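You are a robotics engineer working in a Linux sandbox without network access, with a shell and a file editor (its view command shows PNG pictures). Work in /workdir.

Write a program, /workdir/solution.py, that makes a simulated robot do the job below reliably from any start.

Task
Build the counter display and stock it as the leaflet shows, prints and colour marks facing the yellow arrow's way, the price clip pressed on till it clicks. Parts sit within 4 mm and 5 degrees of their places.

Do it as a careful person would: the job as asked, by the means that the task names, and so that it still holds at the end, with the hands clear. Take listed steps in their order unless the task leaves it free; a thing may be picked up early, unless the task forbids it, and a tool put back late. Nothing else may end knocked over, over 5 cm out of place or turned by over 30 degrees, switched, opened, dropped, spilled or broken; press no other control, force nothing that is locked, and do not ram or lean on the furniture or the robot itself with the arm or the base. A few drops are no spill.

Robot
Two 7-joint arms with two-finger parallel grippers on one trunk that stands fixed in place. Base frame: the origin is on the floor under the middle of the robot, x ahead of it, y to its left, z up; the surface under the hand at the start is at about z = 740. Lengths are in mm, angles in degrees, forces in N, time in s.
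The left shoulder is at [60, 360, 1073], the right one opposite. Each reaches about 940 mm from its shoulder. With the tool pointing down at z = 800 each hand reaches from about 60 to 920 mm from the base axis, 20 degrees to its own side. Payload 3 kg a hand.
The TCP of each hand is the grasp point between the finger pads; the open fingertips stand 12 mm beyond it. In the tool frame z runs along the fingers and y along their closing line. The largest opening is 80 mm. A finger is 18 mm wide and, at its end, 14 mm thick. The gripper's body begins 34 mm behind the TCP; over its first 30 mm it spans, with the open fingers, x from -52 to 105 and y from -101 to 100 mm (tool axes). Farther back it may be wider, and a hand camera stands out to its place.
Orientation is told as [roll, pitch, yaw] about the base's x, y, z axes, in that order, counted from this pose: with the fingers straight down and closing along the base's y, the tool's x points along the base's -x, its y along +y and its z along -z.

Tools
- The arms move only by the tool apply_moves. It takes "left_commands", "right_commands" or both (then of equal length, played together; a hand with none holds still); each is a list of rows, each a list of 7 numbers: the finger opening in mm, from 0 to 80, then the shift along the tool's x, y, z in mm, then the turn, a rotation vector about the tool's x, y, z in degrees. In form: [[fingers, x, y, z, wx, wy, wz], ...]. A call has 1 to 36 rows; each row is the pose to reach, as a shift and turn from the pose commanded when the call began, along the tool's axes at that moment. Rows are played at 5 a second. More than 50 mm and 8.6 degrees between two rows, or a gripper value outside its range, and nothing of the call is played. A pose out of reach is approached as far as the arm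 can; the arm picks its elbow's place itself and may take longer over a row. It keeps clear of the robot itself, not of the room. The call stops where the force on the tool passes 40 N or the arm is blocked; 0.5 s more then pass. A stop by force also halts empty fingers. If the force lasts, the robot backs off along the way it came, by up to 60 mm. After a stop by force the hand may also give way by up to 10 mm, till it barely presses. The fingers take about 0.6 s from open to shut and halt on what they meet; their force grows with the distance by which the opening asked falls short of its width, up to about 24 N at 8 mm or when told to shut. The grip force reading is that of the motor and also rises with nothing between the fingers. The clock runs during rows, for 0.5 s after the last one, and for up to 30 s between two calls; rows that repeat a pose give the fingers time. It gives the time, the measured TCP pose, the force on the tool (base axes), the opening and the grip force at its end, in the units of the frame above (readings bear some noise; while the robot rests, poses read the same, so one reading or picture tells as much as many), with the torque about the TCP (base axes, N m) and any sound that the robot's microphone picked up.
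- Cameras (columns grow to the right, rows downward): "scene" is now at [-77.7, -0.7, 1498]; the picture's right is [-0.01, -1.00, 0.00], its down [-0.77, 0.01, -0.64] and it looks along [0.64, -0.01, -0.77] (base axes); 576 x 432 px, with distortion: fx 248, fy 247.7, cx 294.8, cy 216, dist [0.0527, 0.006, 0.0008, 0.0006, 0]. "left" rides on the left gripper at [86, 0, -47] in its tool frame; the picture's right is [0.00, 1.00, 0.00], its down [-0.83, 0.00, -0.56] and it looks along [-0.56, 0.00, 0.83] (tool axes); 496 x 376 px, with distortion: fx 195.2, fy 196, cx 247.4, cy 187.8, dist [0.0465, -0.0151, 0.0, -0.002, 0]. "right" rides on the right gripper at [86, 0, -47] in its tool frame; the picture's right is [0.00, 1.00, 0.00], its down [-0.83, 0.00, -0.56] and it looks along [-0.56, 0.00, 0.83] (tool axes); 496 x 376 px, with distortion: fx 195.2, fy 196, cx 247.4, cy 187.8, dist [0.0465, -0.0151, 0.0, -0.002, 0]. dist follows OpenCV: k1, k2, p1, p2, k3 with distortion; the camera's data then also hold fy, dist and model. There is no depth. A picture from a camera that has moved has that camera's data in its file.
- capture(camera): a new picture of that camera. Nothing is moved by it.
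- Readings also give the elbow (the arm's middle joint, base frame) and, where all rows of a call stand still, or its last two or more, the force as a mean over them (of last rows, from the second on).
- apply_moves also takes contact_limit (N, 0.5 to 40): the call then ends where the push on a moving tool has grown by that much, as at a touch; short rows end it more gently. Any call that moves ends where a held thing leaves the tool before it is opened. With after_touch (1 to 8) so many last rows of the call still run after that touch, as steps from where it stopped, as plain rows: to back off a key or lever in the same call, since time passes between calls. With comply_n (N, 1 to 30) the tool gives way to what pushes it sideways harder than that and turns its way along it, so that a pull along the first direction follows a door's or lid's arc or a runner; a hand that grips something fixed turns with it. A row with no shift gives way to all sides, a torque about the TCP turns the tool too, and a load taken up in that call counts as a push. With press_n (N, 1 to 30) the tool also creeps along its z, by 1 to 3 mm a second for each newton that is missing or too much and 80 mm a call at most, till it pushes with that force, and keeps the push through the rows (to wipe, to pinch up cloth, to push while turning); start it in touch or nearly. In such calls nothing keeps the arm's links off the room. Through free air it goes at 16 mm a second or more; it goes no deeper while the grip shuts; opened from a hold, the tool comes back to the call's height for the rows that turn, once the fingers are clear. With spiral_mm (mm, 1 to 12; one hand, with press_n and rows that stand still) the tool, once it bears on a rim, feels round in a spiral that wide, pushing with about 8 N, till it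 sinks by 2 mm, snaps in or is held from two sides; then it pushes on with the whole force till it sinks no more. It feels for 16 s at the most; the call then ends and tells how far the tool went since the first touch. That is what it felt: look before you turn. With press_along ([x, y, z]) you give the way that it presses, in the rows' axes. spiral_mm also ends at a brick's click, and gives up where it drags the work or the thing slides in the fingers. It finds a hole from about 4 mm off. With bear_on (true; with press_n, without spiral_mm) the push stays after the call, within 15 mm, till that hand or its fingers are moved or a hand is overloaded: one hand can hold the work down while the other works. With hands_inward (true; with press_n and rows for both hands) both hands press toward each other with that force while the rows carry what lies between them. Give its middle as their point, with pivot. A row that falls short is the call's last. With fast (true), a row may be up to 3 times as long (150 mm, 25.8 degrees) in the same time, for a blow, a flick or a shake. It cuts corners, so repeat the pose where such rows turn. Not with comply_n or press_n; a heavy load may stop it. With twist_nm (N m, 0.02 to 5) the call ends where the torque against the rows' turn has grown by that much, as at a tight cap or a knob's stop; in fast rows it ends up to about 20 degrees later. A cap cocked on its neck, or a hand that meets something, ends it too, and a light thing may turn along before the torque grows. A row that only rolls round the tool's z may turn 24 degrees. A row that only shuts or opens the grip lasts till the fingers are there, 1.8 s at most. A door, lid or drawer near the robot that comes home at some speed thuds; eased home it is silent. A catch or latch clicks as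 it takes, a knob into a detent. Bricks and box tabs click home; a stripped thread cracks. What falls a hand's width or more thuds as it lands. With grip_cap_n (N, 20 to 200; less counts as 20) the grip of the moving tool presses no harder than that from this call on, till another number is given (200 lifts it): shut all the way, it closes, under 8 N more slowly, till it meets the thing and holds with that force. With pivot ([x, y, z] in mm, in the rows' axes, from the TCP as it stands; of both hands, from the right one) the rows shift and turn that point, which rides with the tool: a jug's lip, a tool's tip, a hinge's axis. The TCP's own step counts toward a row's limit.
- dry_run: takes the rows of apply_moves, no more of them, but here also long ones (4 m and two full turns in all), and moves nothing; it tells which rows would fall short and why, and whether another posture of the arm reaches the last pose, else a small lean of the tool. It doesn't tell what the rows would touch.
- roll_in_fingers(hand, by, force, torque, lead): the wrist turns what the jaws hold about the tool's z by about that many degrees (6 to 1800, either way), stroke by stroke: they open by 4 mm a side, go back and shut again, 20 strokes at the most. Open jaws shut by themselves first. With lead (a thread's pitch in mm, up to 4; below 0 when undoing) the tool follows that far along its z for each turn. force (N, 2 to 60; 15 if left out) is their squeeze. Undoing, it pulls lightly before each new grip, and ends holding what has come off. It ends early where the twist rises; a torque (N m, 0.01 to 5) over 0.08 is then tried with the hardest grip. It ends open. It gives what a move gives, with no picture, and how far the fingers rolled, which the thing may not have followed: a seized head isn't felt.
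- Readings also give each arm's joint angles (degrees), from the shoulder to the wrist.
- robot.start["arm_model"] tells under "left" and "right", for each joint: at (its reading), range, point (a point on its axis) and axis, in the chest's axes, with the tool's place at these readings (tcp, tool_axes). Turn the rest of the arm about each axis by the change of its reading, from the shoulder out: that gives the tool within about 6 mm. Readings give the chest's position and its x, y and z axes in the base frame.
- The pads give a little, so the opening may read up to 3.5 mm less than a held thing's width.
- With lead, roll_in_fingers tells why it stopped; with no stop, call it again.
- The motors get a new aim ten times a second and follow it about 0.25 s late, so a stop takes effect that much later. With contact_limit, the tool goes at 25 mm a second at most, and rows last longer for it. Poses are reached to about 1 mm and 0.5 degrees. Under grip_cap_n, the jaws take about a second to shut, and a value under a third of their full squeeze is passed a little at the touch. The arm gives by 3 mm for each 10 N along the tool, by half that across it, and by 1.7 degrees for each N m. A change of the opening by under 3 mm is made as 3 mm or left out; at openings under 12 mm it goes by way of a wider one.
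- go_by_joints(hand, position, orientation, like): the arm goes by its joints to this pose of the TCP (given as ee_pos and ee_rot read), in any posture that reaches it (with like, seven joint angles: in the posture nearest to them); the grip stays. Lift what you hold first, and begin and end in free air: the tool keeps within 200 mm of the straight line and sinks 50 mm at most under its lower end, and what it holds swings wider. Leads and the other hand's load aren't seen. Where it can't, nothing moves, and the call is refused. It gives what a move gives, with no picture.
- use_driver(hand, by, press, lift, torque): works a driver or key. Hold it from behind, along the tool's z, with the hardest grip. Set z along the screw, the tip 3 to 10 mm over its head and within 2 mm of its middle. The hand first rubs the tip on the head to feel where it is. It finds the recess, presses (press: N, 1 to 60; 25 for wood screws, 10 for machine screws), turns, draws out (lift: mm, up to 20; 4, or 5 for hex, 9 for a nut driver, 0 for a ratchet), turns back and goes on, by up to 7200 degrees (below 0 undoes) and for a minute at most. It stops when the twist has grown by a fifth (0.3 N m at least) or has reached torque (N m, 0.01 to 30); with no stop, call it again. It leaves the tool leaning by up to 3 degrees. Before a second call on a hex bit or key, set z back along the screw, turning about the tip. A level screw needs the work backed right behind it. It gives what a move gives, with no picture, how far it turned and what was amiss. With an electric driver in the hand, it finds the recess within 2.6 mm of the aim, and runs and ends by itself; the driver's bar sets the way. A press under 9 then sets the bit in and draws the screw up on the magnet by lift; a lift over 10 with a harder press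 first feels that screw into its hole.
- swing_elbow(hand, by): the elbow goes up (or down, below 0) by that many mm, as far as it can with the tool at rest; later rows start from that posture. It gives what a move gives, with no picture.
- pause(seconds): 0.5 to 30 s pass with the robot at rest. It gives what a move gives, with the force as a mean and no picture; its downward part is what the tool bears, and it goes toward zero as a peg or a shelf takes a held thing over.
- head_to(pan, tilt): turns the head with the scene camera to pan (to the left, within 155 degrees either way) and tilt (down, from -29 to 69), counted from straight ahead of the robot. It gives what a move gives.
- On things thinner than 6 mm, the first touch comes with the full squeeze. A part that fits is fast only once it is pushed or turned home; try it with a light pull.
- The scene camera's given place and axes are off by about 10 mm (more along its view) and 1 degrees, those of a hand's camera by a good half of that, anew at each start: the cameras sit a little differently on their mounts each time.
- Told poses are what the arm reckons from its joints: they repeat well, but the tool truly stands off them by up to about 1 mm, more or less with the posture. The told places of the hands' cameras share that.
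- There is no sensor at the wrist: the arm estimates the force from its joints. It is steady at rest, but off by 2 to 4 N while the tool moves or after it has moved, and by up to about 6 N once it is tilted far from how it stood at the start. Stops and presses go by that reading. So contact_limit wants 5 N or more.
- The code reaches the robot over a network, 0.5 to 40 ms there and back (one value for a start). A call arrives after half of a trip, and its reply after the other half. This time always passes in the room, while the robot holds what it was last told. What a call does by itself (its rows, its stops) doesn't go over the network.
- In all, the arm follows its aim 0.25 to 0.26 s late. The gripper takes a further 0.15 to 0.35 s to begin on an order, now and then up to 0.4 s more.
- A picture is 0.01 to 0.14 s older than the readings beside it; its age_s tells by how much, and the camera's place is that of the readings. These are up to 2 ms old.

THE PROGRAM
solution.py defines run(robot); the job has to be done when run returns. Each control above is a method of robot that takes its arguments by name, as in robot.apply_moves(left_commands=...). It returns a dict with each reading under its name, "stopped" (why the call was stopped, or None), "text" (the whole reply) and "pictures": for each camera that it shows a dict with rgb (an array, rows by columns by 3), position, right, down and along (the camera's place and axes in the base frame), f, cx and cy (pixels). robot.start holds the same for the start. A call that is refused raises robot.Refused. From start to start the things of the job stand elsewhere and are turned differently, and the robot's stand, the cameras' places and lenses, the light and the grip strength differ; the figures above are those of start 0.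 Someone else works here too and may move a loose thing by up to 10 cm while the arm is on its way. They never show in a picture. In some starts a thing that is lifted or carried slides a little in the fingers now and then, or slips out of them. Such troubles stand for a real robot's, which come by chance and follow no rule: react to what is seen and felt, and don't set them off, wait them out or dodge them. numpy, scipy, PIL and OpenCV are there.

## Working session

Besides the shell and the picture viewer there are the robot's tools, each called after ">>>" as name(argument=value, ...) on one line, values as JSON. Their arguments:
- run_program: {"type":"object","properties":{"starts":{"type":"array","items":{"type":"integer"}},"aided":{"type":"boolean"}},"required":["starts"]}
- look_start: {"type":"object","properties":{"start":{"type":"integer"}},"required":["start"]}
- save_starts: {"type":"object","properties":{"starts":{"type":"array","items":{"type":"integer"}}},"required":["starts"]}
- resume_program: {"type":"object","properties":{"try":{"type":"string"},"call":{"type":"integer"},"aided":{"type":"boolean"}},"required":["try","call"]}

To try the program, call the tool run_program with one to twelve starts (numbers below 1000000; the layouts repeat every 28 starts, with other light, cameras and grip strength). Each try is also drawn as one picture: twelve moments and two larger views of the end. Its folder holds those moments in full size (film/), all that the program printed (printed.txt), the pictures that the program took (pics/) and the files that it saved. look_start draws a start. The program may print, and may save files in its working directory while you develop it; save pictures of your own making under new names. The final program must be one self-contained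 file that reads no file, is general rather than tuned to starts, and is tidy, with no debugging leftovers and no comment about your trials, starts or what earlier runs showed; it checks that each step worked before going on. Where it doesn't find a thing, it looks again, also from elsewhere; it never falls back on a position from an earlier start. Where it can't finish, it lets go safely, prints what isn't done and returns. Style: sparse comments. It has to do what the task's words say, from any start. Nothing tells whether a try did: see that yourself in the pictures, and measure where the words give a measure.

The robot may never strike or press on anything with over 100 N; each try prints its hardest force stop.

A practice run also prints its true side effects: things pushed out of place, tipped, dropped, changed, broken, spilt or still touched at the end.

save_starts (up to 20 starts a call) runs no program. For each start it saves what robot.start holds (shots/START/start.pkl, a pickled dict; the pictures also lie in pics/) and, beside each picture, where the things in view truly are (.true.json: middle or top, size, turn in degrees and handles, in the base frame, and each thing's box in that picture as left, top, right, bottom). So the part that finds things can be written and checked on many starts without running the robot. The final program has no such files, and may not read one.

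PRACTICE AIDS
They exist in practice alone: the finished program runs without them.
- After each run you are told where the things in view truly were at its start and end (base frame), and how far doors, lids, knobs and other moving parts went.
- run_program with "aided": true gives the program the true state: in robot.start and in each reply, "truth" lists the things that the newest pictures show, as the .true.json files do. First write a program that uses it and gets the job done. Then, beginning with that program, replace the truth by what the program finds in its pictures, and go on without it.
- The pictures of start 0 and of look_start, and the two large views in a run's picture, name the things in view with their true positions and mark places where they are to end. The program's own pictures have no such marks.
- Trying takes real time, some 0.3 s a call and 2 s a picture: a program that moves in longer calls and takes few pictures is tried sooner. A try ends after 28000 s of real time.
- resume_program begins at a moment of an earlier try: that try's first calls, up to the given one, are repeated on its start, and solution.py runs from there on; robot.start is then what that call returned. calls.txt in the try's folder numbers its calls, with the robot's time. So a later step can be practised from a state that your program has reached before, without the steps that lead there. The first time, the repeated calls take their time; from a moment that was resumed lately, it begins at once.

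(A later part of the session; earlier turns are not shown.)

```bash
cd /workdir; cat src/i_hands.py
```

```text
# ---------------------------------------------------------------- picking up and putting in

Seat = collections.namedtuple('Seat', 'goal depth hosts play hook aside', defaults=(0, 0))
HOVER = 20.0
FIRMLY = (0.5, 0.3, 0.5, 0.4, 0.5, 0.4)
RETRIES = ((0, 0), (0, 0), (0, 1.1), (0, -1.1), (1.1, 0), (-1.1, 0), (0, 2.1), (0, -2.1), (1.3, 1.3), (-1.3, -1.3),
           (1.3, -1.3), (-1.3, 1.3), (0, 3.1), (0, -3.1))


class Handler(Planner):
    """Picks things up and sets them down, looking before and after."""

    home = None

    def nearby(self, thing, views):
        """What shares a holder with a thing and stands close to it, as far as these views show it."""
        return [t for t in self.things if t is not thing and thing.host and thing.host in (t, t.host)
                and np.linalg.norm(t.middle - thing.middle) < t.shape.radius + thing.shape.radius + 30
                and any(view.inside(view.project(t.corners)).mean() > 0.3 for view in views)]

    def recheck(self, thing, views):
        """Brings a thing's pose up to date; it has to be about where it was."""
        before = thing.pose
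        evidence = [Evidence(view, [t for t in self.things if t is not thing]) for view in views]
        things = [thing, *self.nearby(thing, views)]
        support, _ = fit(views, things, self.freedoms(things), self.things, (6, 3))[thing]
        log('  recheck',thing.name,'%.2f'%support,untwist(inv(before)@thing.pose))
        reviewed, thing.reviewed = thing.reviewed, False
        if reviewed and support < 0.25:
            thing.pose = before
            return
        if not thing.host and not thing.askew:
            stay, found = self.rate(thing, thing.pose, evidence, False), self.search(thing, evidence, (thing.middle, 130))
            if found.merit > 1.3 * stay.merit + 50 and np.linalg.norm(thing.at(found.pose).middle - thing.middle) > 4:
                thing.pose, support = found.pose, 0
        if support < 0.25 or apart(before, thing.pose)[0] > 9:
            raise Moved(thing, 'is not where it was')
        if not thing.host and gap_between(blocks_of([thing]), blocks_of([self.base]), 120) < 100:
            self.check_base(views)

    def lower(self, arm, pose, slow, limit, up=UP):
        """Goes down to a pose, gently within some spans of height above it. Gives the height left."""
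        heights, height = [], (arm.aim - pose)[:3, 3] @ up
        while height > 0:
            gentle = any(low < height < high + 3 for low, high in slow)
            height = max(0, height - (1.2 if gentle else 4.5))
            heights.append(height)
        self.move(arm, *(shifted(pose, h * up) for h in heights), rest=0, bearing=True, contact_limit=limit)
        return (arm.pose - pose)[:3, 3] @ up

    def approach(self, thing, arm, grasp, pick):
        """Brings the open fingers just over a thing, by a last look at it. Gives the pose of the grasp."""
        spin = inv(thing.pose) @ pick
        pose = pick @ grasp.pose
        over = shifted(pose, 50 * way_up(pose))
        self.make_room(arm, [pose, over])
        self.fingers(arm, grasp.opening)
        self.travel(arm, over, rest=2)
        self.recheck(thing, [self.picture(arm)])
        thing.pose = thing.pose @ spin
        pose = thing.pose @ grasp.pose
        self.move(arm, shifted(pose, 27 * way_up(pose)), rest=0)
        return pose

    def grip(self, thing, arm, grasp, pick):
        pose = self.approach(thing, arm, grasp, pick)
        up = way_up(pose)
        if grasp.touch:
            left = self.lower(arm, shifted(pose, -3.5 * up), [(0, 14)], 5, up) - 3.5
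            self.move(arm, shifted(pose, max(left + 1, -1) * up), bearing=True)
        else:
            left = self.lower(arm, pose, [(10, 24)], 8, up)
        if left > 2.5 or (grasp.width and not self.close_on(thing, arm, grasp)):
            arm.misses.append(pose)
            self.move(arm, shifted(pose, 50 * up))
            raise Moved(thing, 'could not be reached by the fingers' if left > 2.5 else 'was not between the fingers')
        self.home = thing.pose

    def close_on(self, thing, arm, grasp):
        """Shuts the fingers, and opens them again if they don't meet the width expected."""
        self.fingers(arm, 0)
        if abs(arm.opening - grasp.width + 0.5) > min(4.5, 1 + grasp.width / 4):
            self.fingers(arm, grasp.opening)
            return False
        # The jaws centre and square what they hold, and squash what is hollow.
        slip = untwist(inv(arm.pose) @ thing.pose @ grasp.pose) * [1, 0, 1, 0, 1, 0]
        arm.held, arm.grip, arm.width = thing, twist(slip) @ inv(grasp.pose), arm.opening
        if thing.hollow and abs(grasp.pose[:3, 1] @ (thing.shape.high - thing.shape.low)) < grasp.width + 1:
            squash = np.clip(1 - (arm.opening + 0.6) / grasp.width, 0, 0.05)
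            thing.shape = joined((thing.usual, np.diag([*(1 - squash * abs(grasp.pose[:3, 1])), 1])))
        thing.host, thing.askew = None, False
        arm.settle(arm.pose)
        return True

    def lift(self, arm):
        self.move(arm, raised(arm.aim, 14), step=4, rest=0, contact_limit=20)

    def let_go(self, arm, opening):
        if arm.held:
            arm.release()
            self.fingers(arm, opening)
        self.move(arm, raised(arm.aim, 22), step=12, rest=0, contact_limit=12)
        self.move(arm, raised(arm.aim, 28), rest=2)

    def watch(self, arm, final):
        """Brings the other hand's camera to where it sees the foot of the held thing from the side, if it can."""
        thing = arm.held
        low, high = thing.shape.low, thing.shape.high
        points = grid_of(thing.pose, *np.c_[low, (low + high) / 2, high][:2], [low[2] - 10, low[2] + 15])
        keep_off = [arm.hand(final, 80), arm.hand(raised(final, 70), 80), thing.at(final @ arm.grip)]
        try:
            self.aim_at(self.other(arm), points, 180 + 0.25 * thing.shape.radius, azimuth=heading(arm.pose[:, 1]),
                        dip=36, either=True, extra=self.body(arm), keep_off=keep_off)
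            return [self.other(arm)]
        except Trouble:
            log('  no watcher')
            return []

    def fit_held(self, arm, views):
        """Fits the held thing from several guesses of how it has slid; it has slid only if that fits plainly better."""
        thing = arm.held
        others = [t for t in self.things if t is not thing]
        evidence = [Evidence(view, others) for view in views]
        area = sum(e.gain(thing)[1] for e in evidence) + 200

        def rate(pose, sigma, radii, tries):
            trial = thing.at(pose)
            support, _ = fit(views, [trial], [Free([trial], sigma, arm.pose)], others, radii, tries)[trial]
            gained, covered = sum(e.gain(trial) for e in evidence)
            shift, tilt = apart(thing.pose, trial.pose)
            doubt = 0.003 * np.hypot(shift, tilt) + min(tilt, 4.5) * 1.2 / thing.shape.radius + 0.05 * (tries > 0)
            merit = support * min(1, 0.6 + 0.5 * covered / area) + gained / area - doubt
            return Find(merit, gained / area, support, trial.pose)

        finds = [rate(thing.pose, FIRMLY, (3, 2.5), 0)]
        near = [(0, down, 0) for down in range(-4, 21, 4)] + [(3, 0, 0), (-3, 0, 0), (0, 2, 4), (0, 2, -4)]
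        for slides in (near, itertools.product((0, 5, -5), (-10, 0, 5, 10, 16), (0, 8, -8, 18, -18))):
            finds += [rate(raised(arm.pose @ twist([aside, 0, 0, 0, turn, 0]) @ arm.grip, -down),
                           (2, 0.4, 2, 0.6, 2.5, 0.6), (10, 4, 2.5), 100) for aside, down, turn in slides]
            best = max(finds, key=lambda find: find.merit)
            if best.support > 0.4:
                break
        log('  held still %.2f %.2f %.2f slid %.2f %.2f %.2f'%(*finds[0][:3],*max(finds[1:],key=lambda f:f[0])[:3]),untwist(inv(arm.pose)@max(finds[1:],key=lambda f:f[0])[3]@inv(thing.pose)@arm.pose))
        if best.support > 0.2:
            thing.pose = best.pose

    def sight(self, arm, hosts, views):
        """Finds how a thing lies in the fingers and how its hosts stand. Gives the most that any has shifted."""
        thing = arm.held
        before = {t: t.corners for t in (thing, *hosts)}
        log_before=thing.pose
        wobbles = [Free([view], [1, 1, 1, 0.15, 0.15, 0.15]) for view in views if view.camera != arm.name]
        if hosts:
            fit(views, hosts, [*self.freedoms(hosts), *wobbles], self.things, (9, 4))
        self.fit_held(arm, views)
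        held = Free([thing], FIRMLY, arm.pose)
        r=fit(views, [thing, *hosts], [held, *self.freedoms(hosts), *wobbles], self.things, (3, 2.5), 0)
        arm.grip = inv(arm.pose) @ thing.pose
        log('  sight',thing.name,untwist(inv(arm.pose)@thing.pose@inv(log_before)@arm.pose),' '.join('%s %.2f/%d'%(t.name[:7],*q) for t,q in r.items()))
        if hosts:
            self.check_base(views)
        return max(np.linalg.norm(t.corners - corners, axis=1).max() for t, corners in before.items())

    def press_home(self, arm):
        """Pushes harder and harder till there is a click, which may also come as the push eases."""
        start = arm.aim
        while not self.clicked() and arm.force[2] < 28 and arm.aim[2, 3] > start[2, 3] - 17:
            self.move(arm, raised(arm.aim, -2), bearing=True)
        while not self.clicked() and arm.aim[2, 3] < start[2, 3] + 3:
            self.move(arm, raised(arm.aim, 2), bearing=True)
        return self.clicked()

    def clicked(self):
        return any('snap' in sound or 'click' in sound for sound in self.sounds)

    def descend(self, arm, seat, hand):
        """Lowers a held thing into its seat. One with a hook first lays its long leg against what it hangs on."""
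        if seat.hook:
            self.move(arm, hand(seat.depth + 9, -2.5), rest=0)
            if self.lower(arm, hand(seat.hook, -2.5), [(0, 9)], 8) > 2.5:
                return False
            self.move(arm, hand(seat.hook, 0.5), step=1, bearing=True)
        else:
            self.move(arm, hand(seat.depth + 9), rest=0)
        self.sounds.clear()
        left = self.lower(arm, hand(-2, 0.5 if seat.hook else 0), [(seat.depth - 3, seat.depth + 3), (0, 3)], 8) - 2
        log('  lowered',arm.held.name,'left %.1f'%left)
        if arm.held is self.clip:
            return self.clicked() or (left < 5 and self.press_home(arm))
        return left < 5

    def sits(self, thing, seat, slack=1.0):
        """Whether a thing is in its seat, as far as it is known."""
        off = abs(untwist(inv(seat.goal()) @ thing.pose))
        if thing.round:
            off[3:] = np.degrees(np.arccos(min(1, thing.pose[2, 2]))), 0, 0
        log('  sits',thing.name,off)
        return np.linalg.norm(off[:3]) < 3.8 * slack and off[3:].max() < (7 if thing in self.wings else 4.5) * slack

    def insert(self, arm, grasp, seat, spin):
        thing = arm.held
        hosts = [t for t in seat.hosts if t in self.things]
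        size = (thing.shape.high - thing.shape.low)[:2]
        lengthwise = frame(yaw=90 * size.argmax())
        along = across = end = 0
        as_taken = arm.grip

        def hand(lift, back=0):
            # A long part that was held up at one end is tried again with only that end moved.
            nudge = frame(along, across / (1 + abs(end)), 0, end * np.degrees(across / size.max()))
            return raised(seat.goal() @ lengthwise @ nudge @ inv(lengthwise) @ frame(0, back) @ spin, lift) @ inv(arm.grip)

        self.make_room(arm, [hand(0), hand(seat.depth + HOVER)])
        self.travel(arm, hand(seat.depth + HOVER, seat.aside), rest=2)
        watchers = self.watch(arm, hand(0)) + [arm]
        for number, (along, across) in enumerate(RETRIES):
            if number % 3 == 2 and thing.goods:
                arm.grip = as_taken
                arm.settle(arm.pose)
            for _ in range(3):
                shift = self.sight(arm, hosts, [self.picture(a) for a in watchers])
                rise = (thing.pose @ lengthwise)[2, 0] * size.max()
                if number and abs(rise) > 6:
                    end = np.sign(rise)
                if shift < 3:
                    break
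                self.move(arm, hand(seat.depth + HOVER), step=20, rest=2)
            if self.descend(arm, seat, hand):
                self.move(arm, raised(arm.pose, 0.3), rest=1, bearing=True)
                if thing is not self.clip:
                    self.sight(arm, hosts, [self.picture(a) for a in watchers])
                if thing is self.clip or self.sits(thing, seat, 2.1 if thing.goods else 1.4):
                    goal, play = seat.goal() @ spin, np.multiply(seat.play, [2, 2, 0, 1, 1, 1])
                    off = np.clip(untwist(inv(goal) @ thing.pose), -play, play)
                    self.put(thing, goal @ twist(off), self.base, seat.play)
                    self.let_go(arm, grasp.opening)
                    return
            self.move(arm, raised(arm.aim, 4), step=2, rest=0, bearing=True)
            self.move(arm, at_height(arm.aim, hand(seat.depth + HOVER)[2, 3]), step=12, rest=2)
        raise Trouble(f'the {thing.name} does not go in')

    def set_down(self, arm, opening, place):
        thing = arm.held
        self.make_room(arm, [place @ inv(arm.grip)])
        self.travel(arm, raised(place, 25) @ inv(arm.grip), rest=2)
        self.sight(arm, [], [self.picture(arm)])
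        self.move(arm, raised(place, 12) @ inv(arm.grip), rest=0)
        left = self.lower(arm, raised(place, -9) @ inv(arm.grip), [(0, 12)], 6) - 9
        log('  set down',thing.name,'left %.1f'%left)
        if left < -8.3:
            raise Trouble(f'nothing bears the {thing.name}')
        self.put(thing, place)
        self.let_go(arm, opening)

    def hand_over(self, giver, opening, taker, grasp, meeting):
        """One hand holds a thing in the air, and the other takes it by another grasp."""
        thing = giver.held
        self.travel(giver, meeting @ inv(giver.grip), rest=2)
        self.fingers(taker, grasp.opening)
        for _ in range(3):
            self.travel(taker, thing.pose @ grasp.pose @ frame(0, 0, -40), rest=2)
            view = self.picture(taker)
            self.sight(giver, [], [view, self.picture(giver)])
            view.pose, seen = view.told @ taker.mount, thing.at(thing.pose)
            r=fit([view], [seen], [Free([seen], [1.2, 1.2, 1.2, 0.3, 0.3, 0.3])], radii=(5, 2.5))
            log('  taker sees',untwist(inv(thing.pose)@seen.pose),r[seen])
            pose = seen.pose @ grasp.pose
            self.move(taker, pose @ frame(0, 0, -25), rest=0)
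            if not self.move(taker, pose, step=4, contact_limit=6):
                thing.pose = seen.pose
                if self.close_on(thing, taker, grasp):
                    giver.release()
                    self.fingers(giver, opening)
                    self.move(giver, giver.aim @ frame(0, 0, -50), step=12, rest=0)
                    return
            self.move(taker, pose @ frame(0, 0, -40), step=12)
        raise Trouble(f'the {thing.name} does not pass from hand to hand')
```

```bash
cd /workdir; cat src/j_job.py src/z_run.py
```

```text
# ---------------------------------------------------------------- the job

MOST_GOES = 14
MOST_TROUBLES = 3


class Job(Handler):
    rack_eased = False

    def spanning(self, y, entry, rest):
        """The pose of a part that joins the wings: it meets them at one height and comes to rest at another."""
        left, right = sorted((apply(wing.pose, [0, y, entry]) for wing in self.wings),
                             key=lambda point: point @ self.base.pose[:3, 0])
        return frame(*(left + right)[:2] / 2, TABLE + FLOOR + rest, heading(right - left))

    def steps(self):
        """The parts in the leaflet's order, each with its seat."""
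        base, wings, card = self.base, self.wings, (1, 0.7, 1, 1.5, 0.4, 0.3)
        yield self.clip, Seat(lambda: base.pose @ frame(0, -108.6, 39), 21, [base], (2, 0.4, 1, 1, 1, 0.3), 15.5)
        for wing, side in zip(wings, (-1, 1)):
            yield wing, Seat(lambda s=side: base.pose @ frame(s * SIDE, 11.9, FLOOR), 32, [base],
                             (0.6, 0.8, 0.7, 0.3, 1.5, 0.3))
        yield self.brace, Seat(lambda: self.spanning(82.5, 89, 40), 49, [base, *wings], card, aside=5)
        for kind, (y, z) in STEPS.items():
            yield self.part[f'{kind} tier'], Seat(lambda y=y, z=z: self.spanning(y, z + 26, z), 26, [base, *wings],
                                                  (1.5, 1, 0.7, 0.7, 0.3, 0.4), aside=-8 * (kind == 'cream'))
        for kind, (colour, x) in itertools.product(('cream', 'serum', 'lip balm'), POCKETS.items()):
            tier = self.part[f'{kind} tier']
            yield self.part[f'{colour} {kind}'], Seat(lambda t=tier, x=x: t.pose @ frame(x, 0, 6), 20, [base, *self.tiers],
                                                      (0.8, 0.8, 1.5, 2, 2, 2))
        yield self.header, Seat(lambda: self.spanning(63.5, 200, 147), 53, [base, *wings, *self.tiers], card)
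        yield self.part['topper'], Seat(lambda: self.header.pose @ frame(75, 0, 99), 26, [base, self.header],
                                        (1.5, 0.7, 1.5, 2, 2, 1.5), 21.5)

    def ways(self, thing, goal):
        """Ways to take a thing to its goal, each with one plan for every hand that holds it."""
        ways = [(plan,) for plan in self.plans(thing, goal) if plan.cost < 15]
        upright = thing.pose[2, 2] > 0.99 and not thing.askew
        return ways if ways or upright else self.relays(thing, goal)

    def slide(self, thing, plans):
        """Moves the rack, or a card along its slot, by gripping or by pushing it."""
        obstacles = self.obstacles(thing)
        plans = [plan for plan in sorted(plans, key=lambda plan: plan.cost) if self.clearance(
            plan.arm, [plan.pick @ plan.grasp.pose, plan.place @ plan.grasp.pose], obstacles, plan.grasp.opening) > 2]
        plan = self.choose(thing, plans, 0)
        if not plan:
            return False
        arm, host = plan.arm, thing.host
        by = (plan.place - plan.pick)[:3, 3] @ self.rack.pose[:3, :3] * [1, 1, 0]
        self.make_room(arm, [plan.place @ plan.grasp.pose])
        self.grip(thing, arm, plan.grasp, plan.pick)
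        by, start = self.rack.pose[:3, :3] @ by, arm.aim
        things = {t: t.pose for t in self.with_contents(thing)}
        slack = 0 if arm.held else PUSH_GAP * by / np.linalg.norm(by)
        lift = 2 if host and arm.held else 0
        end = shifted(start, by + slack)
        self.move(arm, raised(start, lift), raised(end, lift), end, step=5, rest=0, bearing=True, contact_limit=18)
        gone = (arm.pose - start)[:3, 3] * [1, 1, 0] - slack
        self.move(arm, shifted(arm.aim, -0.5 * slack), bearing=True)
        self.let_go(arm, plan.grasp.opening)
        thing.host = host
        for t, pose in things.items():
            t.pose = shifted(pose, gone)
        return True

    def cost_of(self, thing, goal):
        return min((way[0].cost for way in self.ways(thing, goal)), default=np.inf)

    def slide_header(self, thing, goal):
        """The header stands in the hand's way in the rack; it can slide along its slot."""
        header, start = self.header, self.header.pose
        if header not in self.things or header.host is not self.rack or thing is header:
            return False
        now, before, plans = apply(inv(self.rack.pose), start[:3, 3])[0], self.cost_of(thing, goal), []
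        for x in (-100, 100, -88, -80, 80, -74):
            header.pose = end = self.rack.pose @ frame(x)
            clear = header.corners[:, 0].min() > self.left.shoulder[0] + 100
            after = self.cost_of(thing, goal) if clear and abs(x - now) > 15 else np.inf
            header.pose = start
            if after < before - 1:
                plans += [plan._replace(cost=plan.cost + after)
                          for plan in self.plans(header, end, grasps_of('header') + pushing_grasps(np.sign(x - now)))]
        return self.slide(header, plans)

    def ease_rack(self, thing, goal):
        """The display stands in the hand's way at the rack; the rack can give a little."""
        rack, start, plans = self.rack, thing.pose, []
        if thing.host is not rack or self.rack_eased:
            return False
        before = self.cost_of(thing, goal)
        for far, way in itertools.product((25, 38), (90, 60, 120, 30, 150)):
            by = far * (rack.pose @ frame(yaw=way))[:3, 0]
            thing.pose = shifted(start, by)
            after = self.cost_of(thing, goal)
            thing.pose = start
            if after < before - 1:
                plans += [plan._replace(cost=plan.cost + after + far / 10)
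                          for plan in self.plans(rack, shifted(rack.pose, by))]
        self.rack_eased = self.slide(rack, plans)
        return self.rack_eased

    def draw_out(self, thing, goal):
        """Draws a thing that lies flat with the fingertips to where there is room to grip it."""
        flat = abs(thing.pose[2, :2]).max() > 0.95 and not thing.round and not thing.host
        plan = flat and self.choose(thing, self.drags(thing, goal), 0)
        if not plan:
            return False
        arm = plan.arm
        self.make_room(arm, [plan.place @ plan.grasp.pose])
        pose = self.approach(thing, arm, plan.grasp, plan.pick)
        if abs(self.lower(arm, raised(pose, -7), [(0, 12)], 5) - 7) < 3:
            pressed = raised(arm.pose, -1.3)
            self.move(arm, pressed, bearing=True)
            self.move(arm, shifted(pressed, (plan.place - plan.pick)[:3, 3]), step=4, bearing=True, contact_limit=25)
            thing.pose = shifted(thing.pose, (arm.pose - pressed)[:3, 3] * [1, 1, 0])
        self.move(arm, raised(arm.aim, 50), step=12)
        thing.sure = False
        return True

    def move_aside(self, thing, goal):
        """Sets a thing down where it can be gripped as its goal needs."""
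        if not thing.goods and thing not in self.tiers:
            return False
        stops = (spot @ frame(yaw=yaw) for spot in self.free_spots(thing) for yaw in range(0, 360, 45))
        if thing in self.tiers:
            on_tray = (self.tray.pose @ frame(0, y, 0, yaw) for y in (66, 90, 120) for yaw in (0, 180))
            others = self.obstacles(thing)
            stops = itertools.chain((stop for stop in on_tray
                                     if gap_between(blocks_of([thing.at(raised(stop, 4))]), others) > 3), stops)
        return self.carry(thing, self.by_way_of(thing, goal, stops))

    def carry(self, thing, plans):
        plan = self.choose(thing, plans)
        if not plan:
            return False
        self.grip(thing, plan.arm, plan.grasp, plan.pick)
        self.lift(plan.arm)
        self.set_down(plan.arm, plan.grasp.opening, plan.place)
        return True

    def lay_out(self, thing, _):
        """Takes a fallen thing out into the open."""
        if thing.host or thing.pose[2, 2] > 0.99 or not self.carry(thing, self.lay_outs(thing)):
            return False
        thing.sure, thing.askew = False, not thing.resting(thing.pose)
        return True

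    def look_again(self, thing, _):
        if thing.host or thing.examined:
            return False
        self.examine(thing)
        return True

    def clear_around(self, thing, _):
        """Sets aside the nearest of the loose things that stand around a thing."""
        gaps = {t: gap_between(blocks_of([t]), blocks_of([thing]), 200) for t in self.things
                if t is not thing and not t.host and (t.goods or t in self.tiers)}
        for other in sorted((t for t in gaps if gaps[t] < 100), key=gaps.get):
            spots = (spot for spot in self.free_spots(other)
                     if np.linalg.norm(spot[:3, 3] - thing.middle) > 90 + thing.shape.radius + other.shape.radius)
            plans = [plan for spot in itertools.islice(spots, 8)
                     for plan in self.plans(other, spot @ frame(yaw=heading(other.pose[:, 0])))]
            if self.carry(other, sorted(plans, key=lambda plan: plan.cost)):
                return True
        return False

    def fetch(self, thing, seat):
        """Gets a thing into the hand that can put it in. Gives that hand's grasp and the thing's spin, or None."""
        if thing not in self.things:
            self.look_for(thing)
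        elif not thing.host and not thing.sure:
            self.examine(thing)
        goal = seat.goal()
        ways = self.ways(thing, goal)
        first = self.choose(thing, [way[0] for way in ways], seat.depth + HOVER)
        if not first:
            remedies = (self.move_aside, self.draw_out, self.slide_header, self.ease_rack, self.look_again, self.lay_out,
                        self.clear_around)
            if not any(remedy(thing, goal) for remedy in remedies):
                raise Trouble(f'there is no way to take the {thing.name}')
            return None
        last = next(way[-1] for way in ways if way[0] is first)
        self.grip(thing, first.arm, first.grasp, first.pick)
        self.lift(first.arm)
        if last is not first:
            self.hand_over(first.arm, first.grasp.opening, last.arm, last.grasp, first.place)
        return last.arm, last.grasp, inv(goal) @ last.place

    def in_place(self, thing, seat, views):
        """Whether these views show a thing in its seat."""
        things = [thing, *(host for host in seat.hosts if host in self.things)]
        support, count = fit(views, things, self.freedoms(things), self.things, (6, 3))[thing]
        log('  placed',thing.name,'%.2f/%d'%(support,count))
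        return (support > 0.2 or count < 15) and self.sits(thing, seat, 1.2)

    def put_back(self):
        for arm in self.arms:
            if arm.held:
                self.set_down(arm, min(80, arm.width + 14), self.home)

    def install(self, thing, seat):
        """Gets a thing into its seat. After a setback, what is in doubt is looked for before the next go."""
        hold = doubted = None
        troubles, self.base.reviewed = 0, False
        for _ in range(MOST_GOES):
            try:
                if hold:
                    self.swing_out(hold[0])
                else:
                    self.put_back()
                if doubted:
                    self.look_for(doubted)
                    doubted = None
                hold = hold or self.fetch(thing, seat)
                if hold:
                    arm, grasp, spin = hold
                    self.insert(arm, grasp, seat, spin)
                    if (self.in_place(thing, seat, [self.picture(arm)]) or thing is self.clip
                            or self.in_place(thing, seat, self.review(thing))):
                        return
                    raise Moved(thing, 'is not in its place')
            except Moved as moved:
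                log('  MOVED',moved)
                print(f'Looking again, as {moved}.')
                doubted = moved.thing
            except Trouble as trouble:
                log('  TROUBLE',trouble)
                troubles += 1
                if troubles == MOST_TROUBLES:
                    raise
                print(f'Trying again, as {trouble}.')
                doubted = doubted or (self.base if hold and hold[0].held else thing)
            hold = hold if hold and hold[0].held else None
        raise Trouble(f'the {thing.name} does not get to its place')

    def inspect(self):
        """Looks at the display from the front. Gives the parts that are not in their places."""
        points = grid_of(self.base.pose, (-120, 0, 120), (-110, 70), (40, 250))
        views = []
        for arm in self.arms:
            self.park(self.other(arm))
            views.append(self.look(arm, points, 290, azimuth=heading(self.base.pose[:, 1]) - 35 * arm.side, dip=42))
        parts = self.with_contents(self.base)
        supports = fit(views, parts, self.freedoms(parts), self.things, (5, 3))
        log('  inspect',' '.join('%s %.2f/%d'%(t.name[:8],*r) for t,r in supports.items()))
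        return [thing for thing, seat in self.steps()
                if (supports[thing][0] < 0.15 and supports[thing][1] > 30) or not self.sits(thing, seat, 1.2)]

    def stand_down(self):
        """Puts down whatever is held and takes both hands away."""
        try:
            self.put_back()
        except (Trouble, Moved) as trouble:
            print(f'Not put back, as {trouble}.')
        for arm in self.arms:
            if arm.held:
                self.lower(arm, at_height(arm.aim, TABLE + 10), [], 6)
                self.let_go(arm, min(80, arm.width + 14))
        for arm in self.arms:
            self.park(arm)


def run(robot):
    job = Job(robot)
    left = [thing for thing, _ in job.steps()]
    try:
        job.survey()
        for thing, seat in job.steps():
            job.install(thing, seat)
            left.remove(thing)
        left = job.inspect()
    except (Trouble, Moved, robot.Refused) as trouble:
        print(f'Stopped: {trouble}.')
    job.stand_down()
    print(f'Not in place: {", ".join(thing.name for thing in left)}.' if left else 'The display is built and stocked.')
```

```bash
cd /workdir; cat src/g_survey.py
```

```text
# ---------------------------------------------------------------- knowing where things are

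RACKED = {'brace': frame(0, -35), 'header': frame(), 'near wing': frame(0, 35, 0, -90), 'far wing': frame(0, 70, 0, -90),
          'topper': frame(-80, -90, 36)}
IN_RACK = {'brace': (2, 0.5, 0, 1, 0, 0.3), 'header': (2, 0.5, 0, 1, 0, 0.3), 'near wing': (0.5, 2, 0, 0, 1, 0.3),
           'far wing': (0.5, 2, 0, 0, 1, 0.3), 'topper': (2, 0.7, 0.4, 1.5, 1.5, 1), 'clip': (3, 0.5, 0.4, 1.5, 0, 0.4)}
ON_FIN = frame(55, -90, 29.5)
HOLES = [(x, -70) for x in (-99, -33, 33, 99)] + [(x, -128) for x in (-112, -56, 0, 56, 112)]
ANYWHERE = (np.array([520.0, 0.0]), 800.0)
OVERVIEWS = [[(455, 230, 0, 14), (455, -230, 0, 14), (480, 90, 70, -4)],
             [(480, -90, -70, -4), (540, 330, 0, 5), (540, -330, 0, 5)],
             [(380, 120, 30, -4), (380, -120, -30, -4), (540, 150, 100, 0)]]
Find = collections.namedtuple('Find', 'merit share support pose')


class Part(Thing):
    """A thing with its telling materials, the ways it can lie and the turns that leave its outline alike."""

    def __init__(self, name, shape, keys=(), rests=((0, 0),), twins=()):
        super().__init__(name, shape, None)
        self.keys, self.rests = keys, lying(shape, *rests)
        self.host = self.play = self.merit = None
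        self.sure, self.askew, self.reviewed, self.examined = True, False, False, False
        self.usual, self.round = shape, name.endswith('serum')
        self.hollow, self.goods = name.endswith(('tier', 'cream', 'lip balm')), name.endswith(tuple(SIZES))
        middle = frame(*shape.middle)
        self.twins = [frame()] + [middle @ turn @ inv(middle) for turn in twins]

    @property
    def bearing(self):
        """The heading of its longest axis that lies about level."""
        return heading(self.pose[:, np.argmax((self.shape.high - self.shape.low) * (abs(self.pose[2, :3]) < 0.7))])

    def resting(self, pose):
        return any(abs(pose[2, :3] - rest[2, :3]).max() < 0.1 for rest in self.rests)

    def alike(self, pose):
        """The poses with the same outline as this one in which it can rest."""
        poses = [pose @ twin for twin in self.twins]
        return poses if self.askew else list(filter(self.resting, poses)) or [pose]

    def holding(self, contents, keys):
        """This part and the things in it, each given with its pose in it, as one."""
        if not contents:
            return self
        return Part('', joined((self.shape, frame()), *((t.shape, pose) for t, pose in contents.items())), keys)

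    def freedom(self, scale=1.0):
        """How it may have moved: within its play where something holds it, else along the top it stands on."""
        if self.host:
            return Free([self], np.multiply(self.play, scale))
        return loosely(self, 2 * scale, 1.5 * scale, self.askew)


def all_parts():
    half, flip = frame(yaw=180), frame(pitch=180)
    quarters = [frame(yaw=yaw) for yaw in (90, 180, 270)]
    flat = ON_SIDES[:2]
    parts = [Part('base', base_shape(), ['yellow'], twins=quarters), Part('rack', rack_shape()), Part('tray', tray_shape()),
             Part('leaflet', leaflet_shape()), Part('brace', brace_shape(), ['wood'], flat, [flip]),
             Part('header', header_shape(), ['card'], flat, [half, flip, half @ flip]),
             Part('near wing', wing_shape(), ['teal'], ON_SIDES[2:]), Part('far wing', wing_shape(), ['teal'], ON_SIDES[2:]),
             Part('topper', topper_shape(), ['red'], flat, [frame(pitch=pitch) for pitch in (90, 180, 270)]),
             Part('clip', clip_shape(), ['clip', 'price'], flat, [flip])]
    for kind in STEPS:
        parts.append(Part(f'{kind} tier', tier_shape(kind), ['white'], twins=[half]))
        turns = {'cream': [half], 'serum': [], 'lip balm': quarters}[kind]
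        twins = turns + [flip] + [flip @ turn for turn in turns]
        rests = [(0, 0)] + ON_SIDES[:1 if kind == 'serum' else 4]
        parts += [Part(f'{colour} {kind}', goods_shape(kind, colour), [colour], rests, twins) for colour in POCKETS]
    return {part.name: part for part in parts}


def grid_of(pose, xs, ys, zs):
    return apply(pose, list(itertools.product(xs, ys, zs)))


class Survey(Cell):
    """Finds the things and keeps track of them."""

    def __init__(self, robot):
        super().__init__(robot)
        self.part = all_parts()
        self.base, self.rack, self.tray, self.clip = (self.part[name] for name in ('base', 'rack', 'tray', 'clip'))
        self.header, self.brace = self.part['header'], self.part['brace']
        self.wings = [self.part['near wing'], self.part['far wing']]
        self.tiers = [self.part[f'{kind} tier'] for kind in ('cream', 'lip balm', 'serum')]

    def put(self, thing, pose, host=None, play=None):
        thing.pose, thing.host, thing.play = pose, host, play
        thing.askew = thing.examined = False
        if thing not in self.things:
            self.things.append(thing)

    def forget(self, *things):
        self.things = [t for t in self.things if t not in things]

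    def with_contents(self, thing):
        return [thing] + [t for t in self.things if t.host is thing]

    def freedoms(self, things, scale=1.0):
        """Each thing may move in its own way, and with what holds it."""
        hosts = {t.host or t for t in things}
        return ([on_table(self.with_contents(host), 2 * scale, scale) for host in self.things if host in hosts]
                + [thing.freedom(scale) for thing in things if thing.host or thing.askew])

    def floor(self, places):
        """The height of the table, or of a plate on it, at some places."""
        heights = np.full(len(places), TABLE)
        for thing in (self.rack, self.tray, self.base):
            if thing in self.things:
                local = apply(inv(thing.pose), np.c_[places, heights])[:, :2]
                over = (abs(local - thing.shape.centres[0, :2]) < thing.shape.halves[0, :2] + 7).all(1)
                heights[over] = TABLE + 2 * thing.shape.halves[0, 2]
        return heights

    def rate(self, thing, pose, evidence, rough=True):
        """Fits a thing from a guess, and tells how well the pictures bear it out."""
        trial = thing.at(pose)
        views = [e.view for e in evidence if e.view.inside(e.view.project(trial.middle), -40)] or [evidence[0].view]
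        near = [t for t in self.things if t is not thing
                and np.linalg.norm(t.middle - trial.middle) < t.shape.radius + thing.shape.radius + 120]
        if rough:
            fit(views, [trial], [loosely(trial, 6, 7, thing.askew)], near, (8, 3), 200)
        support, count = fit(views, [trial], [loosely(trial, 1, 1, thing.askew)], near, (2.5,), 0)[trial]
        gained, area = sum(e.gain(trial) for e in evidence)
        return Find(max(gained + 14 * (support - 0.2) * count, 0) * support, gained / (area + 20), support, trial.pose)

    def turnings(self, thing, pose, evidence):
        """How well each way round fits a thing in this place, the best first."""
        return sorted((self.rate(thing, p, evidence, False) for p in thing.alike(pose)), key=lambda find: -find.merit)

    def search(self, thing, evidence, where=ANYWHERE, guesses=(), floor=None):
        """The likeliest pose of a thing."""
        floor = floor or self.floor
        poses = [*guesses, *candidates(evidence, thing.shape, thing.keys, thing.rests, floor, *where)]
        finds = [self.rate(thing, pose, evidence) for pose in poses]
        for number, find in enumerate(finds[len(guesses):], len(guesses)):
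            trial = thing.at(find.pose)
            sunk = floor(trial.middle[None, :2])[0] - trial.corners[:, 2].min()
            if abs(sunk) > 2:
                ray = trial.middle - evidence[0].eye
                finds[number] = max(find._replace(merit=0.8 * find.merit), self.rate(
                    thing, shifted(find.pose, ray * sunk / min(ray[2], -30)), evidence), key=lambda find: find.merit)
        finds.sort(key=lambda find: -find.merit)
        finds = [turned for find in finds[:2] for turned in self.turnings(thing, find.pose, evidence)]
        log('  search',thing.name,sorted([(int(f.merit),round(float(f.support),2)) for f in finds])[::-1][:4])
        return max(finds, key=lambda find: find.merit, default=Find(0, 0, 0, None))

    def weigh(self, thing, find):
        """A find counts for less as it floats or is sunk in something; only upright goods stand in holes."""
        gap = gap_between(blocks_of([thing.at(find.pose)]), self.obstacles(thing))
        in_hole = thing.goods and find.pose[2, 2] > 0.99 and -14 < gap < 0
        return find if in_hole else find._replace(merit=find.merit * np.clip(1.12 - abs(gap) / 18, 0, 1))

    def search_tumbled(self, thing, evidence, where, guesses):
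        """The likeliest pose of a thing that may lie in any way, as long as it rests on something."""
        def weighed(finds):
            return sorted((self.weigh(thing, find) for find in finds), key=lambda find: -find.merit)

        thing.askew = True
        poses = [*guesses, *candidates(evidence, thing.shape, thing.keys, thing.rests, self.floor, *where, True)]
        finds = weighed([self.rate(thing, pose, evidence) for pose in poses])
        finds = weighed([self.rate(thing, pose, evidence) for find in finds[:2] for pose in thing.alike(find.pose)])
        log('  tumbled',thing.name,[(int(f.merit),round(float(f.support),2)) for f in finds][:4])
        return max(finds, key=lambda find: find.merit, default=Find(0, 0, 0, None))

    def find(self, thing, evidence, where=ANYWHERE, guesses=(), fallen=False):
        """Finds a thing in some views. One that may have fallen is taken to lie askew if that fits plainly better."""
        thing.askew = False
        found = flat = self.search(thing, evidence, where, () if fallen else guesses)
        if fallen:
            flat = self.weigh(thing, flat) if flat.merit else flat
            tumbled = self.search_tumbled(thing, evidence, where, guesses)
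            found = tumbled if tumbled.merit > 1.2 * flat.merit else flat
        share = max(found.share, 0.21) if thing in self.wings else found.share
        if found.support < 0.3 or found.support + share < 0.55 or found.merit < 150:
            return False
        log('  found',thing.name,'%.0f %.2f %.2f'%found[:3],pstr(found.pose),'askew'*(found is not flat))
        self.put(thing, found.pose)
        thing.askew, thing.merit = found is not flat, found.merit
        self.turn_right(thing, evidence)
        for e in evidence:
            e.gain(thing, keep=True)
        return True

    def tell_apart(self, tiers, views):
        """Tiers differ only by their pockets: gives each of their places to the kind that fits it best."""
        places = [tier.pose for tier in tiers]
        self.forget(*tiers)
        best = {}
        for i, place in enumerate(places):
            evidence = self.evidence(views, place[:3, 3], 2)
            best.update({(tier, i): self.turnings(tier, place, evidence)[0] for tier in tiers})
            log('  kinds',[int(best[t,i].merit) for t in tiers])
        order = max(itertools.permutations(range(len(tiers))),
                    key=lambda order: sum(best[pair].merit for pair in zip(tiers, order)))
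        for pair in zip(tiers, order):
            self.put(pair[0], best[pair].pose)
            pair[0].sure = True

    def find_furniture(self, views):
        """The table, the base, the racks and the leaflet, roughly."""
        self.things, self.table = [], table_outline(views)
        for view in views:
            view.table = self.table
        tiers = {tier: frame(0, 66 * i) for i, tier in enumerate(self.tiers)}
        cards = {self.part[name]: pose for name, pose in RACKED.items()}
        for thing, contents, keys in ((self.tray, tiers, ['wood']), (self.base, {}, []),
                                      (self.rack, cards, ['red', 'plate', 'teal', 'wood'])):
            whole = thing.holding(contents, keys)
            best = max((self.search(whole, [Evidence(view, self.things)], floor=lambda xy: np.full(len(xy), TABLE))
                        for view in views), key=lambda find: find.merit)
            if best.support < 0.28 or best.merit < 900:
                return False
            self.put(thing, best.pose)
            for part, pose in contents.items():
                self.put(part, thing.pose @ pose, *((thing, IN_RACK[part.name]) if thing is self.rack else ()))
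        self.bench.pose = frame(*self.tray.pose[:2, 3] - [228, 0], TABLE)
        self.table = ConvexHull(np.maximum(self.table.points, [self.tray.pose[0, 3] - 208, -np.inf]))
        for view in views:
            view.table = self.table
        self.find_leaflet(views)
        return True

    def find_leaflet(self, views):
        """Its foot is a long line that faces the robot, with paper behind it and none before it or past its ends."""
        leaflet = self.part['leaflet']
        along = np.linspace(-200, 200, 13)
        paper = [(x, y, 5 + 1.684 * y) for x in along for y in (5, 40)]
        bare = [(x, -12, 0) for x in along] + [(x, y, 5 + 1.684 * y) for x in (-228, 228) for y in (5, 20, 40)]
        weights = np.r_[np.full(len(paper), 1 / len(paper)), np.full(len(bare), -1 / len(bare))]
        places = np.mgrid[500:1100:8, -700:700:16, TABLE:TABLE + 1].reshape(3, -1).T
        found = []
        for view in views:
            evidence = Evidence(view, self.things)
            pale = agreement(evidence.seen, logarithm(0.8 * PALETTE[MATERIAL['paper']])) * (evidence.known < 0.4)
            pale = np.where(evidence.depth > 0, pale, 0.3)
            for yaw in range(-129, -50, 3):
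                pixels = view.project(places[:, None] + apply(frame(yaw=yaw), paper + bare))
                scores = np.where(view.inside(pixels), pale[evidence.cells(pixels)], 0.3) @ weights
                found.append((scores.max(), view, frame(*places[scores.argmax()], yaw)))
        _, view, pose = max(found, key=lambda f: f[0])
        self.put(leaflet, pose @ frame(0, 0, 5, roll=-30.7))
        r=fit([view], [leaflet], [on_table([leaflet], 8, 2, pose[:3, 3])], self.things)
        log('leaflet %.2f %.2f'%(_,r[leaflet][0]),pstr(leaflet.pose))

    def mount_roughly(self, arm, views):
        """Finds how a hand's camera sits on its mount, from views of the base at different turns of the wrist."""
        base = self.base
        self.turn_right(base, [Evidence(view, [t for t in self.things if t is not base]) for view in views])
        start = base.pose
        for view in views:
            fit([view], [base], [Free([view], [7, 7, 9, 0.7, 0.7, 0.7])], self.things, (18, 7, 3), 1500)

        def misses(values):
            about = start @ frame(values[6], values[7], 0, values[8]) @ inv(start)
            errors = [untwist(inv(view.told @ twist(values[:6])) @ about @ view.pose) for view in views]
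            return np.r_[(np.array(errors) * [1, 1, 1, 4, 4, 4]).ravel(),
                         values * [0.1, 0.1, 0.1, 1.5, 1.5, 1.5, 0.1, 0.1, 0.2]]

        values = least_squares(misses, np.zeros(9), loss='soft_l1').x
        log('mount',arm.name,values,abs(misses(values)).max().round(1))
        base.pose = start @ frame(values[6], values[7], 0, values[8])
        arm.mount = twist(values[:6])
        for view in views:
            view.pose = view.told @ arm.mount

    def mount_finely(self, views):
        """Fits both cameras' mounts and the larger things together."""
        things = [t for t in self.things if t.name != 'leaflet']
        for thing in (self.rack, self.tray):
            group = self.with_contents(thing)
            fit(views, group, [on_table(group, 7, 1.5)], self.things, (12, 4))
        mounts = [Free([v for v in views if v.camera == arm.name], [2, 2, 2, 0.5, 0.5, 0.5]) for arm in self.arms]
        wobbles = [Free([view], [0.25, 0.25, 0.25, 0.04, 0.04, 0.04]) for view in views]
        r=fit(views, things, mounts + wobbles + self.freedoms(things), self.things, (4, 3, 2.5), 0)
        for arm, free in zip(self.arms, mounts):
            arm.mount = arm.mount @ twist(free.value)
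            log('mount',arm.name,untwist(arm.mount),free.value)
        log(' '.join('%s %.2f'%(t.name,r[t][0]) for t in things),pstr(self.base.pose))

    def find_parts(self, views):
        """The tiers, the clip and the goods."""
        guesses = [tier.pose for tier in self.tiers]
        self.forget(*self.tiers)
        evidence = self.evidence(views, self.tray.middle)
        found = [tier for tier in self.tiers if self.find(tier, evidence, guesses=guesses)]
        self.mount_finely(views)
        self.tell_apart(found, views)
        on_fin = self.rack.pose @ ON_FIN
        self.find(self.clip, self.evidence(views, on_fin[:3, 3]), (self.rack.middle, 350), [on_fin])
        if self.clip in self.things and self.clip.pose[2, 2] > 0.9:
            self.put(self.clip, self.clip.pose, self.rack, IN_RACK['clip'])
        evidence = self.evidence(views, apply(self.tray.pose, [70, -100, 40]))
        goods = [self.part[f'{colour} {kind}'] for kind in ('cream', 'serum', 'lip balm') for colour in POCKETS]
        for thing in goods * 2:
            if thing not in self.things:
                holes = [thing.at(self.tray.pose @ frame(x, y)) for x, y in HOLES]
                hole = max(holes, key=lambda trial: sum(e.gain(trial)[0] for e in evidence))
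                self.find(thing, evidence, guesses=[hole.pose])

    def evidence(self, views, place, count=3):
        """What the views that best show a place have to tell."""
        def remoteness(view):
            pixel = view.project(place)
            return np.linalg.norm(view.pose[:3, 3] - place) + np.linalg.norm(pixel - view.centre)

        return [Evidence(view, self.things) for view in sorted(views, key=remoteness)[:count]]

    def turn_right(self, thing, evidence):
        """Turns a thing the way round that fits best, and notes whether that is beyond doubt."""
        gains = sorted(((sum(e.gain(thing.at(pose))[0] for e in evidence), pose) for pose in thing.alike(thing.pose)),
                       key=lambda option: -option[0])
        log('  turns',thing.name,[int(g[0]) for g in gains[:4]])
        thing.pose = gains[0][1]
        thing.sure = len(gains) < 2 or gains[0][0] - gains[1][0] > 30 + 0.01 * gains[0][0]

    def examine(self, thing, earlier=()):
        """Looks closely at a loose thing, from more sides till it is plain which way round it lies."""
        arm = self.free_arm(thing.middle)
        along = thing.bearing + 180 * (abs(wrap(thing.bearing - heading(thing.middle - arm.shoulder))) > 90)
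        views, askew = [], thing.askew
        for turn in (0, 180, 90, -90):
            views.append(self.look(arm, thing.corners, 110 + thing.shape.radius, dip=45,
                                   azimuth=along + turn + 55 * (thing.name in RACKED)))
            if askew and len(views) < 2:
                continue
            self.forget(thing)
            evidence = [Evidence(view, self.things) for view in [*views, *earlier]]
            if not self.find(thing, evidence, (thing.middle, 130), [thing.pose], askew or bool(earlier)):
                raise Moved(thing, 'is not where it was')
            if thing.sure:
                break
        thing.sure = thing.examined = True

    def free_arm(self, place):
        arm = self.left if place[1] > 0 else self.right
        return self.other(arm) if arm.held else arm

    def review(self, thing):
        """Two close views of the faces of a thing that stands upright."""
        arm = self.free_arm(thing.middle)
        ahead = heading(thing.pose[:, (thing.shape.high - thing.shape.low)[:2].argmin()])
        return [self.look(arm, thing.corners, 130 + thing.shape.radius, azimuth=ahead + turn, dip=40, either=True)
                for turn in (-30, 30)]

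    def still_there(self, thing):
        """Whether a second look shows a thing in what holds it, or the base where it was."""
        things, views = [thing, thing.host] if thing.host else self.with_contents(thing), self.review(thing)
        support, _ = fit(views, things, self.freedoms([thing], 1.5), self.things, (8, 3))[thing]
        log('  still there',thing.name,'%.2f %.2f'%(support,crosswise(views, things, self.things)))
        thing.reviewed = support > 0.35 if thing.host else crosswise(views, things, self.things) > 0.3
        return thing.reviewed

    def check_base(self, views):
        """A base that was moved along its walls still fits them, so its edges have to fit both ways."""
        display = [t.at(t.pose) for t in self.with_contents(self.base)]
        others = [t for t in self.things if self.base not in (t, t.host)]
        log('  cross %.2f'%crosswise(views, display, others))
        if not self.base.reviewed and crosswise(views, display, others) < 0.17:
            fit(views, display, [on_table(display, 1, 0.5)], others, (5, 3))
            if crosswise(views, display, others) < 0.2:
                raise Moved(self.base, 'is not where it was')

    def scan(self, place, height):
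        """Two views of the table around a place, from above whatever of this height may be there."""
        arm, views, area = self.free_arm(place), [], frame(*place, TABLE)
        unknown = Thing('unknown', Shape([box(-150, 150, -150, 150, 0, height, 'white')]), area)
        for turn in (-45, 45):
            try:
                views.append(self.look(arm, grid_of(area, (-120, 0, 120), (-120, 0, 120), [20]), 260, dip=68,
                                       azimuth=heading(place - arm.shoulder[:2]) + turn, keep_off=[unknown]))
            except Trouble:
                continue
        return views

    def landings(self, thing):
        """How a thing may stand after a fall straight down: on or in what lies under it, upright or leaning."""
        foot = frame(*thing.middle[:2], thing.corners[:, 2].min(), thing.bearing)
        floor = at_height(foot, self.floor(thing.middle[None, :2])[0])
        return [raised(floor, lift) @ frame(roll=lean) @ inv(foot) @ thing.pose
                for lift in (0, 16, 36) for lean in (0, 5, -5, 12, -12, 24, -24)]

    def look_for(self, thing):
        """Searches around where a thing was last seen, then all over the table. A faint likeness is tried last."""
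        if (thing.host or thing is self.base) and thing in self.things and self.still_there(thing):
            return
        places, guesses = ([], []) if thing.pose is None else ([thing.middle[:2]], self.landings(thing))
        rest = [self.tray.pose[:2, 3] + shift for shift in itertools.product((-60, 200), range(-250, 751, 250))]
        places += sorted(rest, key=lambda place: np.linalg.norm(place - (places or rest)[0]))
        contents = {t: inv(thing.pose) @ t.pose for t in self.things if t.host is thing}
        whole = thing.holding(contents, ['yellow', 'teal'])
        self.forget(thing)
        finds = []
        for count, place in enumerate(places, 1):
            views = self.scan(place, max(110, whole.shape.high[2] + 5))
            fallen = thing is not self.base and len(views) > 1
            self.forget(*contents)
            evidence = [Evidence(view, self.things) for view in views]
            if views and self.find(whole, evidence, (place, 230), guesses * (fallen and count < 4), fallen):
                finds.append((whole.merit, whole.pose, whole.askew, views))
                finds.sort(key=lambda find: find[0])
                self.forget(whole)
            self.things += contents
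            while finds and (finds[-1][0] > 700 or count in (4, len(places))):
                _, pose, askew, views = finds.pop()
                self.put(thing, pose)
                thing.askew = askew
                for t, within_it in contents.items():
                    self.put(t, pose @ within_it, thing, t.play)
                try:
                    return None if thing is self.base and whole.sure else self.examine(thing, views)
                except (Moved, Trouble):
                    self.forget(thing)
        raise Trouble(f'the {thing.name} is not to be seen')

    def survey(self):
        for arm in self.arms:
            self.move(arm, at_height(arm.aim, max(arm.aim[2, 3], 1125)))
        views = []
        for places in OVERVIEWS:
            for x, y, yaw, pitch in places:
                arm = self.left if y > 0 else self.right
                self.travel(arm, tool(x, y, 1120, yaw, pitch))
                views.append(self.picture(arm))
            if self.find_furniture(views):
                break
        else:
            raise Trouble('the base, the rack or the tray is not to be seen')
        self.overviews = views[:]
        self.put(Part('goods', Shape([box(-150, 330, -260, 170, 0, 95, 'white')])), self.tray.pose)
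        unknown = self.things[-1]
        for arm in self.arms:
            ahead = heading(self.base.middle - arm.shoulder)
            near = [self.look(arm, grid_of(self.base.pose, (-110, 0, 110), (-100, 0, 100), [38]), 230,
                              azimuth=ahead + turn * arm.side, dip=dip) for turn, dip in ((60, 62), (-30, 75), (-120, 62))]
            views += near
            if arm is self.left:
                cards = np.vstack([grid_of(self.rack.pose, (-120, 0, 120), [y], [z])
                                   for y, z in ((-170, 0), (-125, 1), (-60, 1), (-35, 56), (0, 100))])
                views += [self.look(arm, cards, 230, azimuth=heading(self.rack.pose[:, 0]) + turn, dip=dip)
                          for turn, dip in ((60, 55), (0, 75))]
            else:
                for xs, ys, azimuth, dip in (((-120, 120), (0, 132), 0, 75), ((-120, 250), (-200, 0), 0, 70),
                                             ((0, 250), (-200, 100), 80, 60)):
                    views.append(self.look(arm, grid_of(self.tray.pose, xs, ys, [100]), 220, azimuth=azimuth, dip=dip))
            self.forget(unknown)
            self.mount_roughly(arm, near)
            self.put(unknown, unknown.pose)
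        self.forget(unknown)
        for view in views:
            view.pose = view.told @ (self.left if view.camera == 'left' else self.right).mount
        self.find_parts(views)
```

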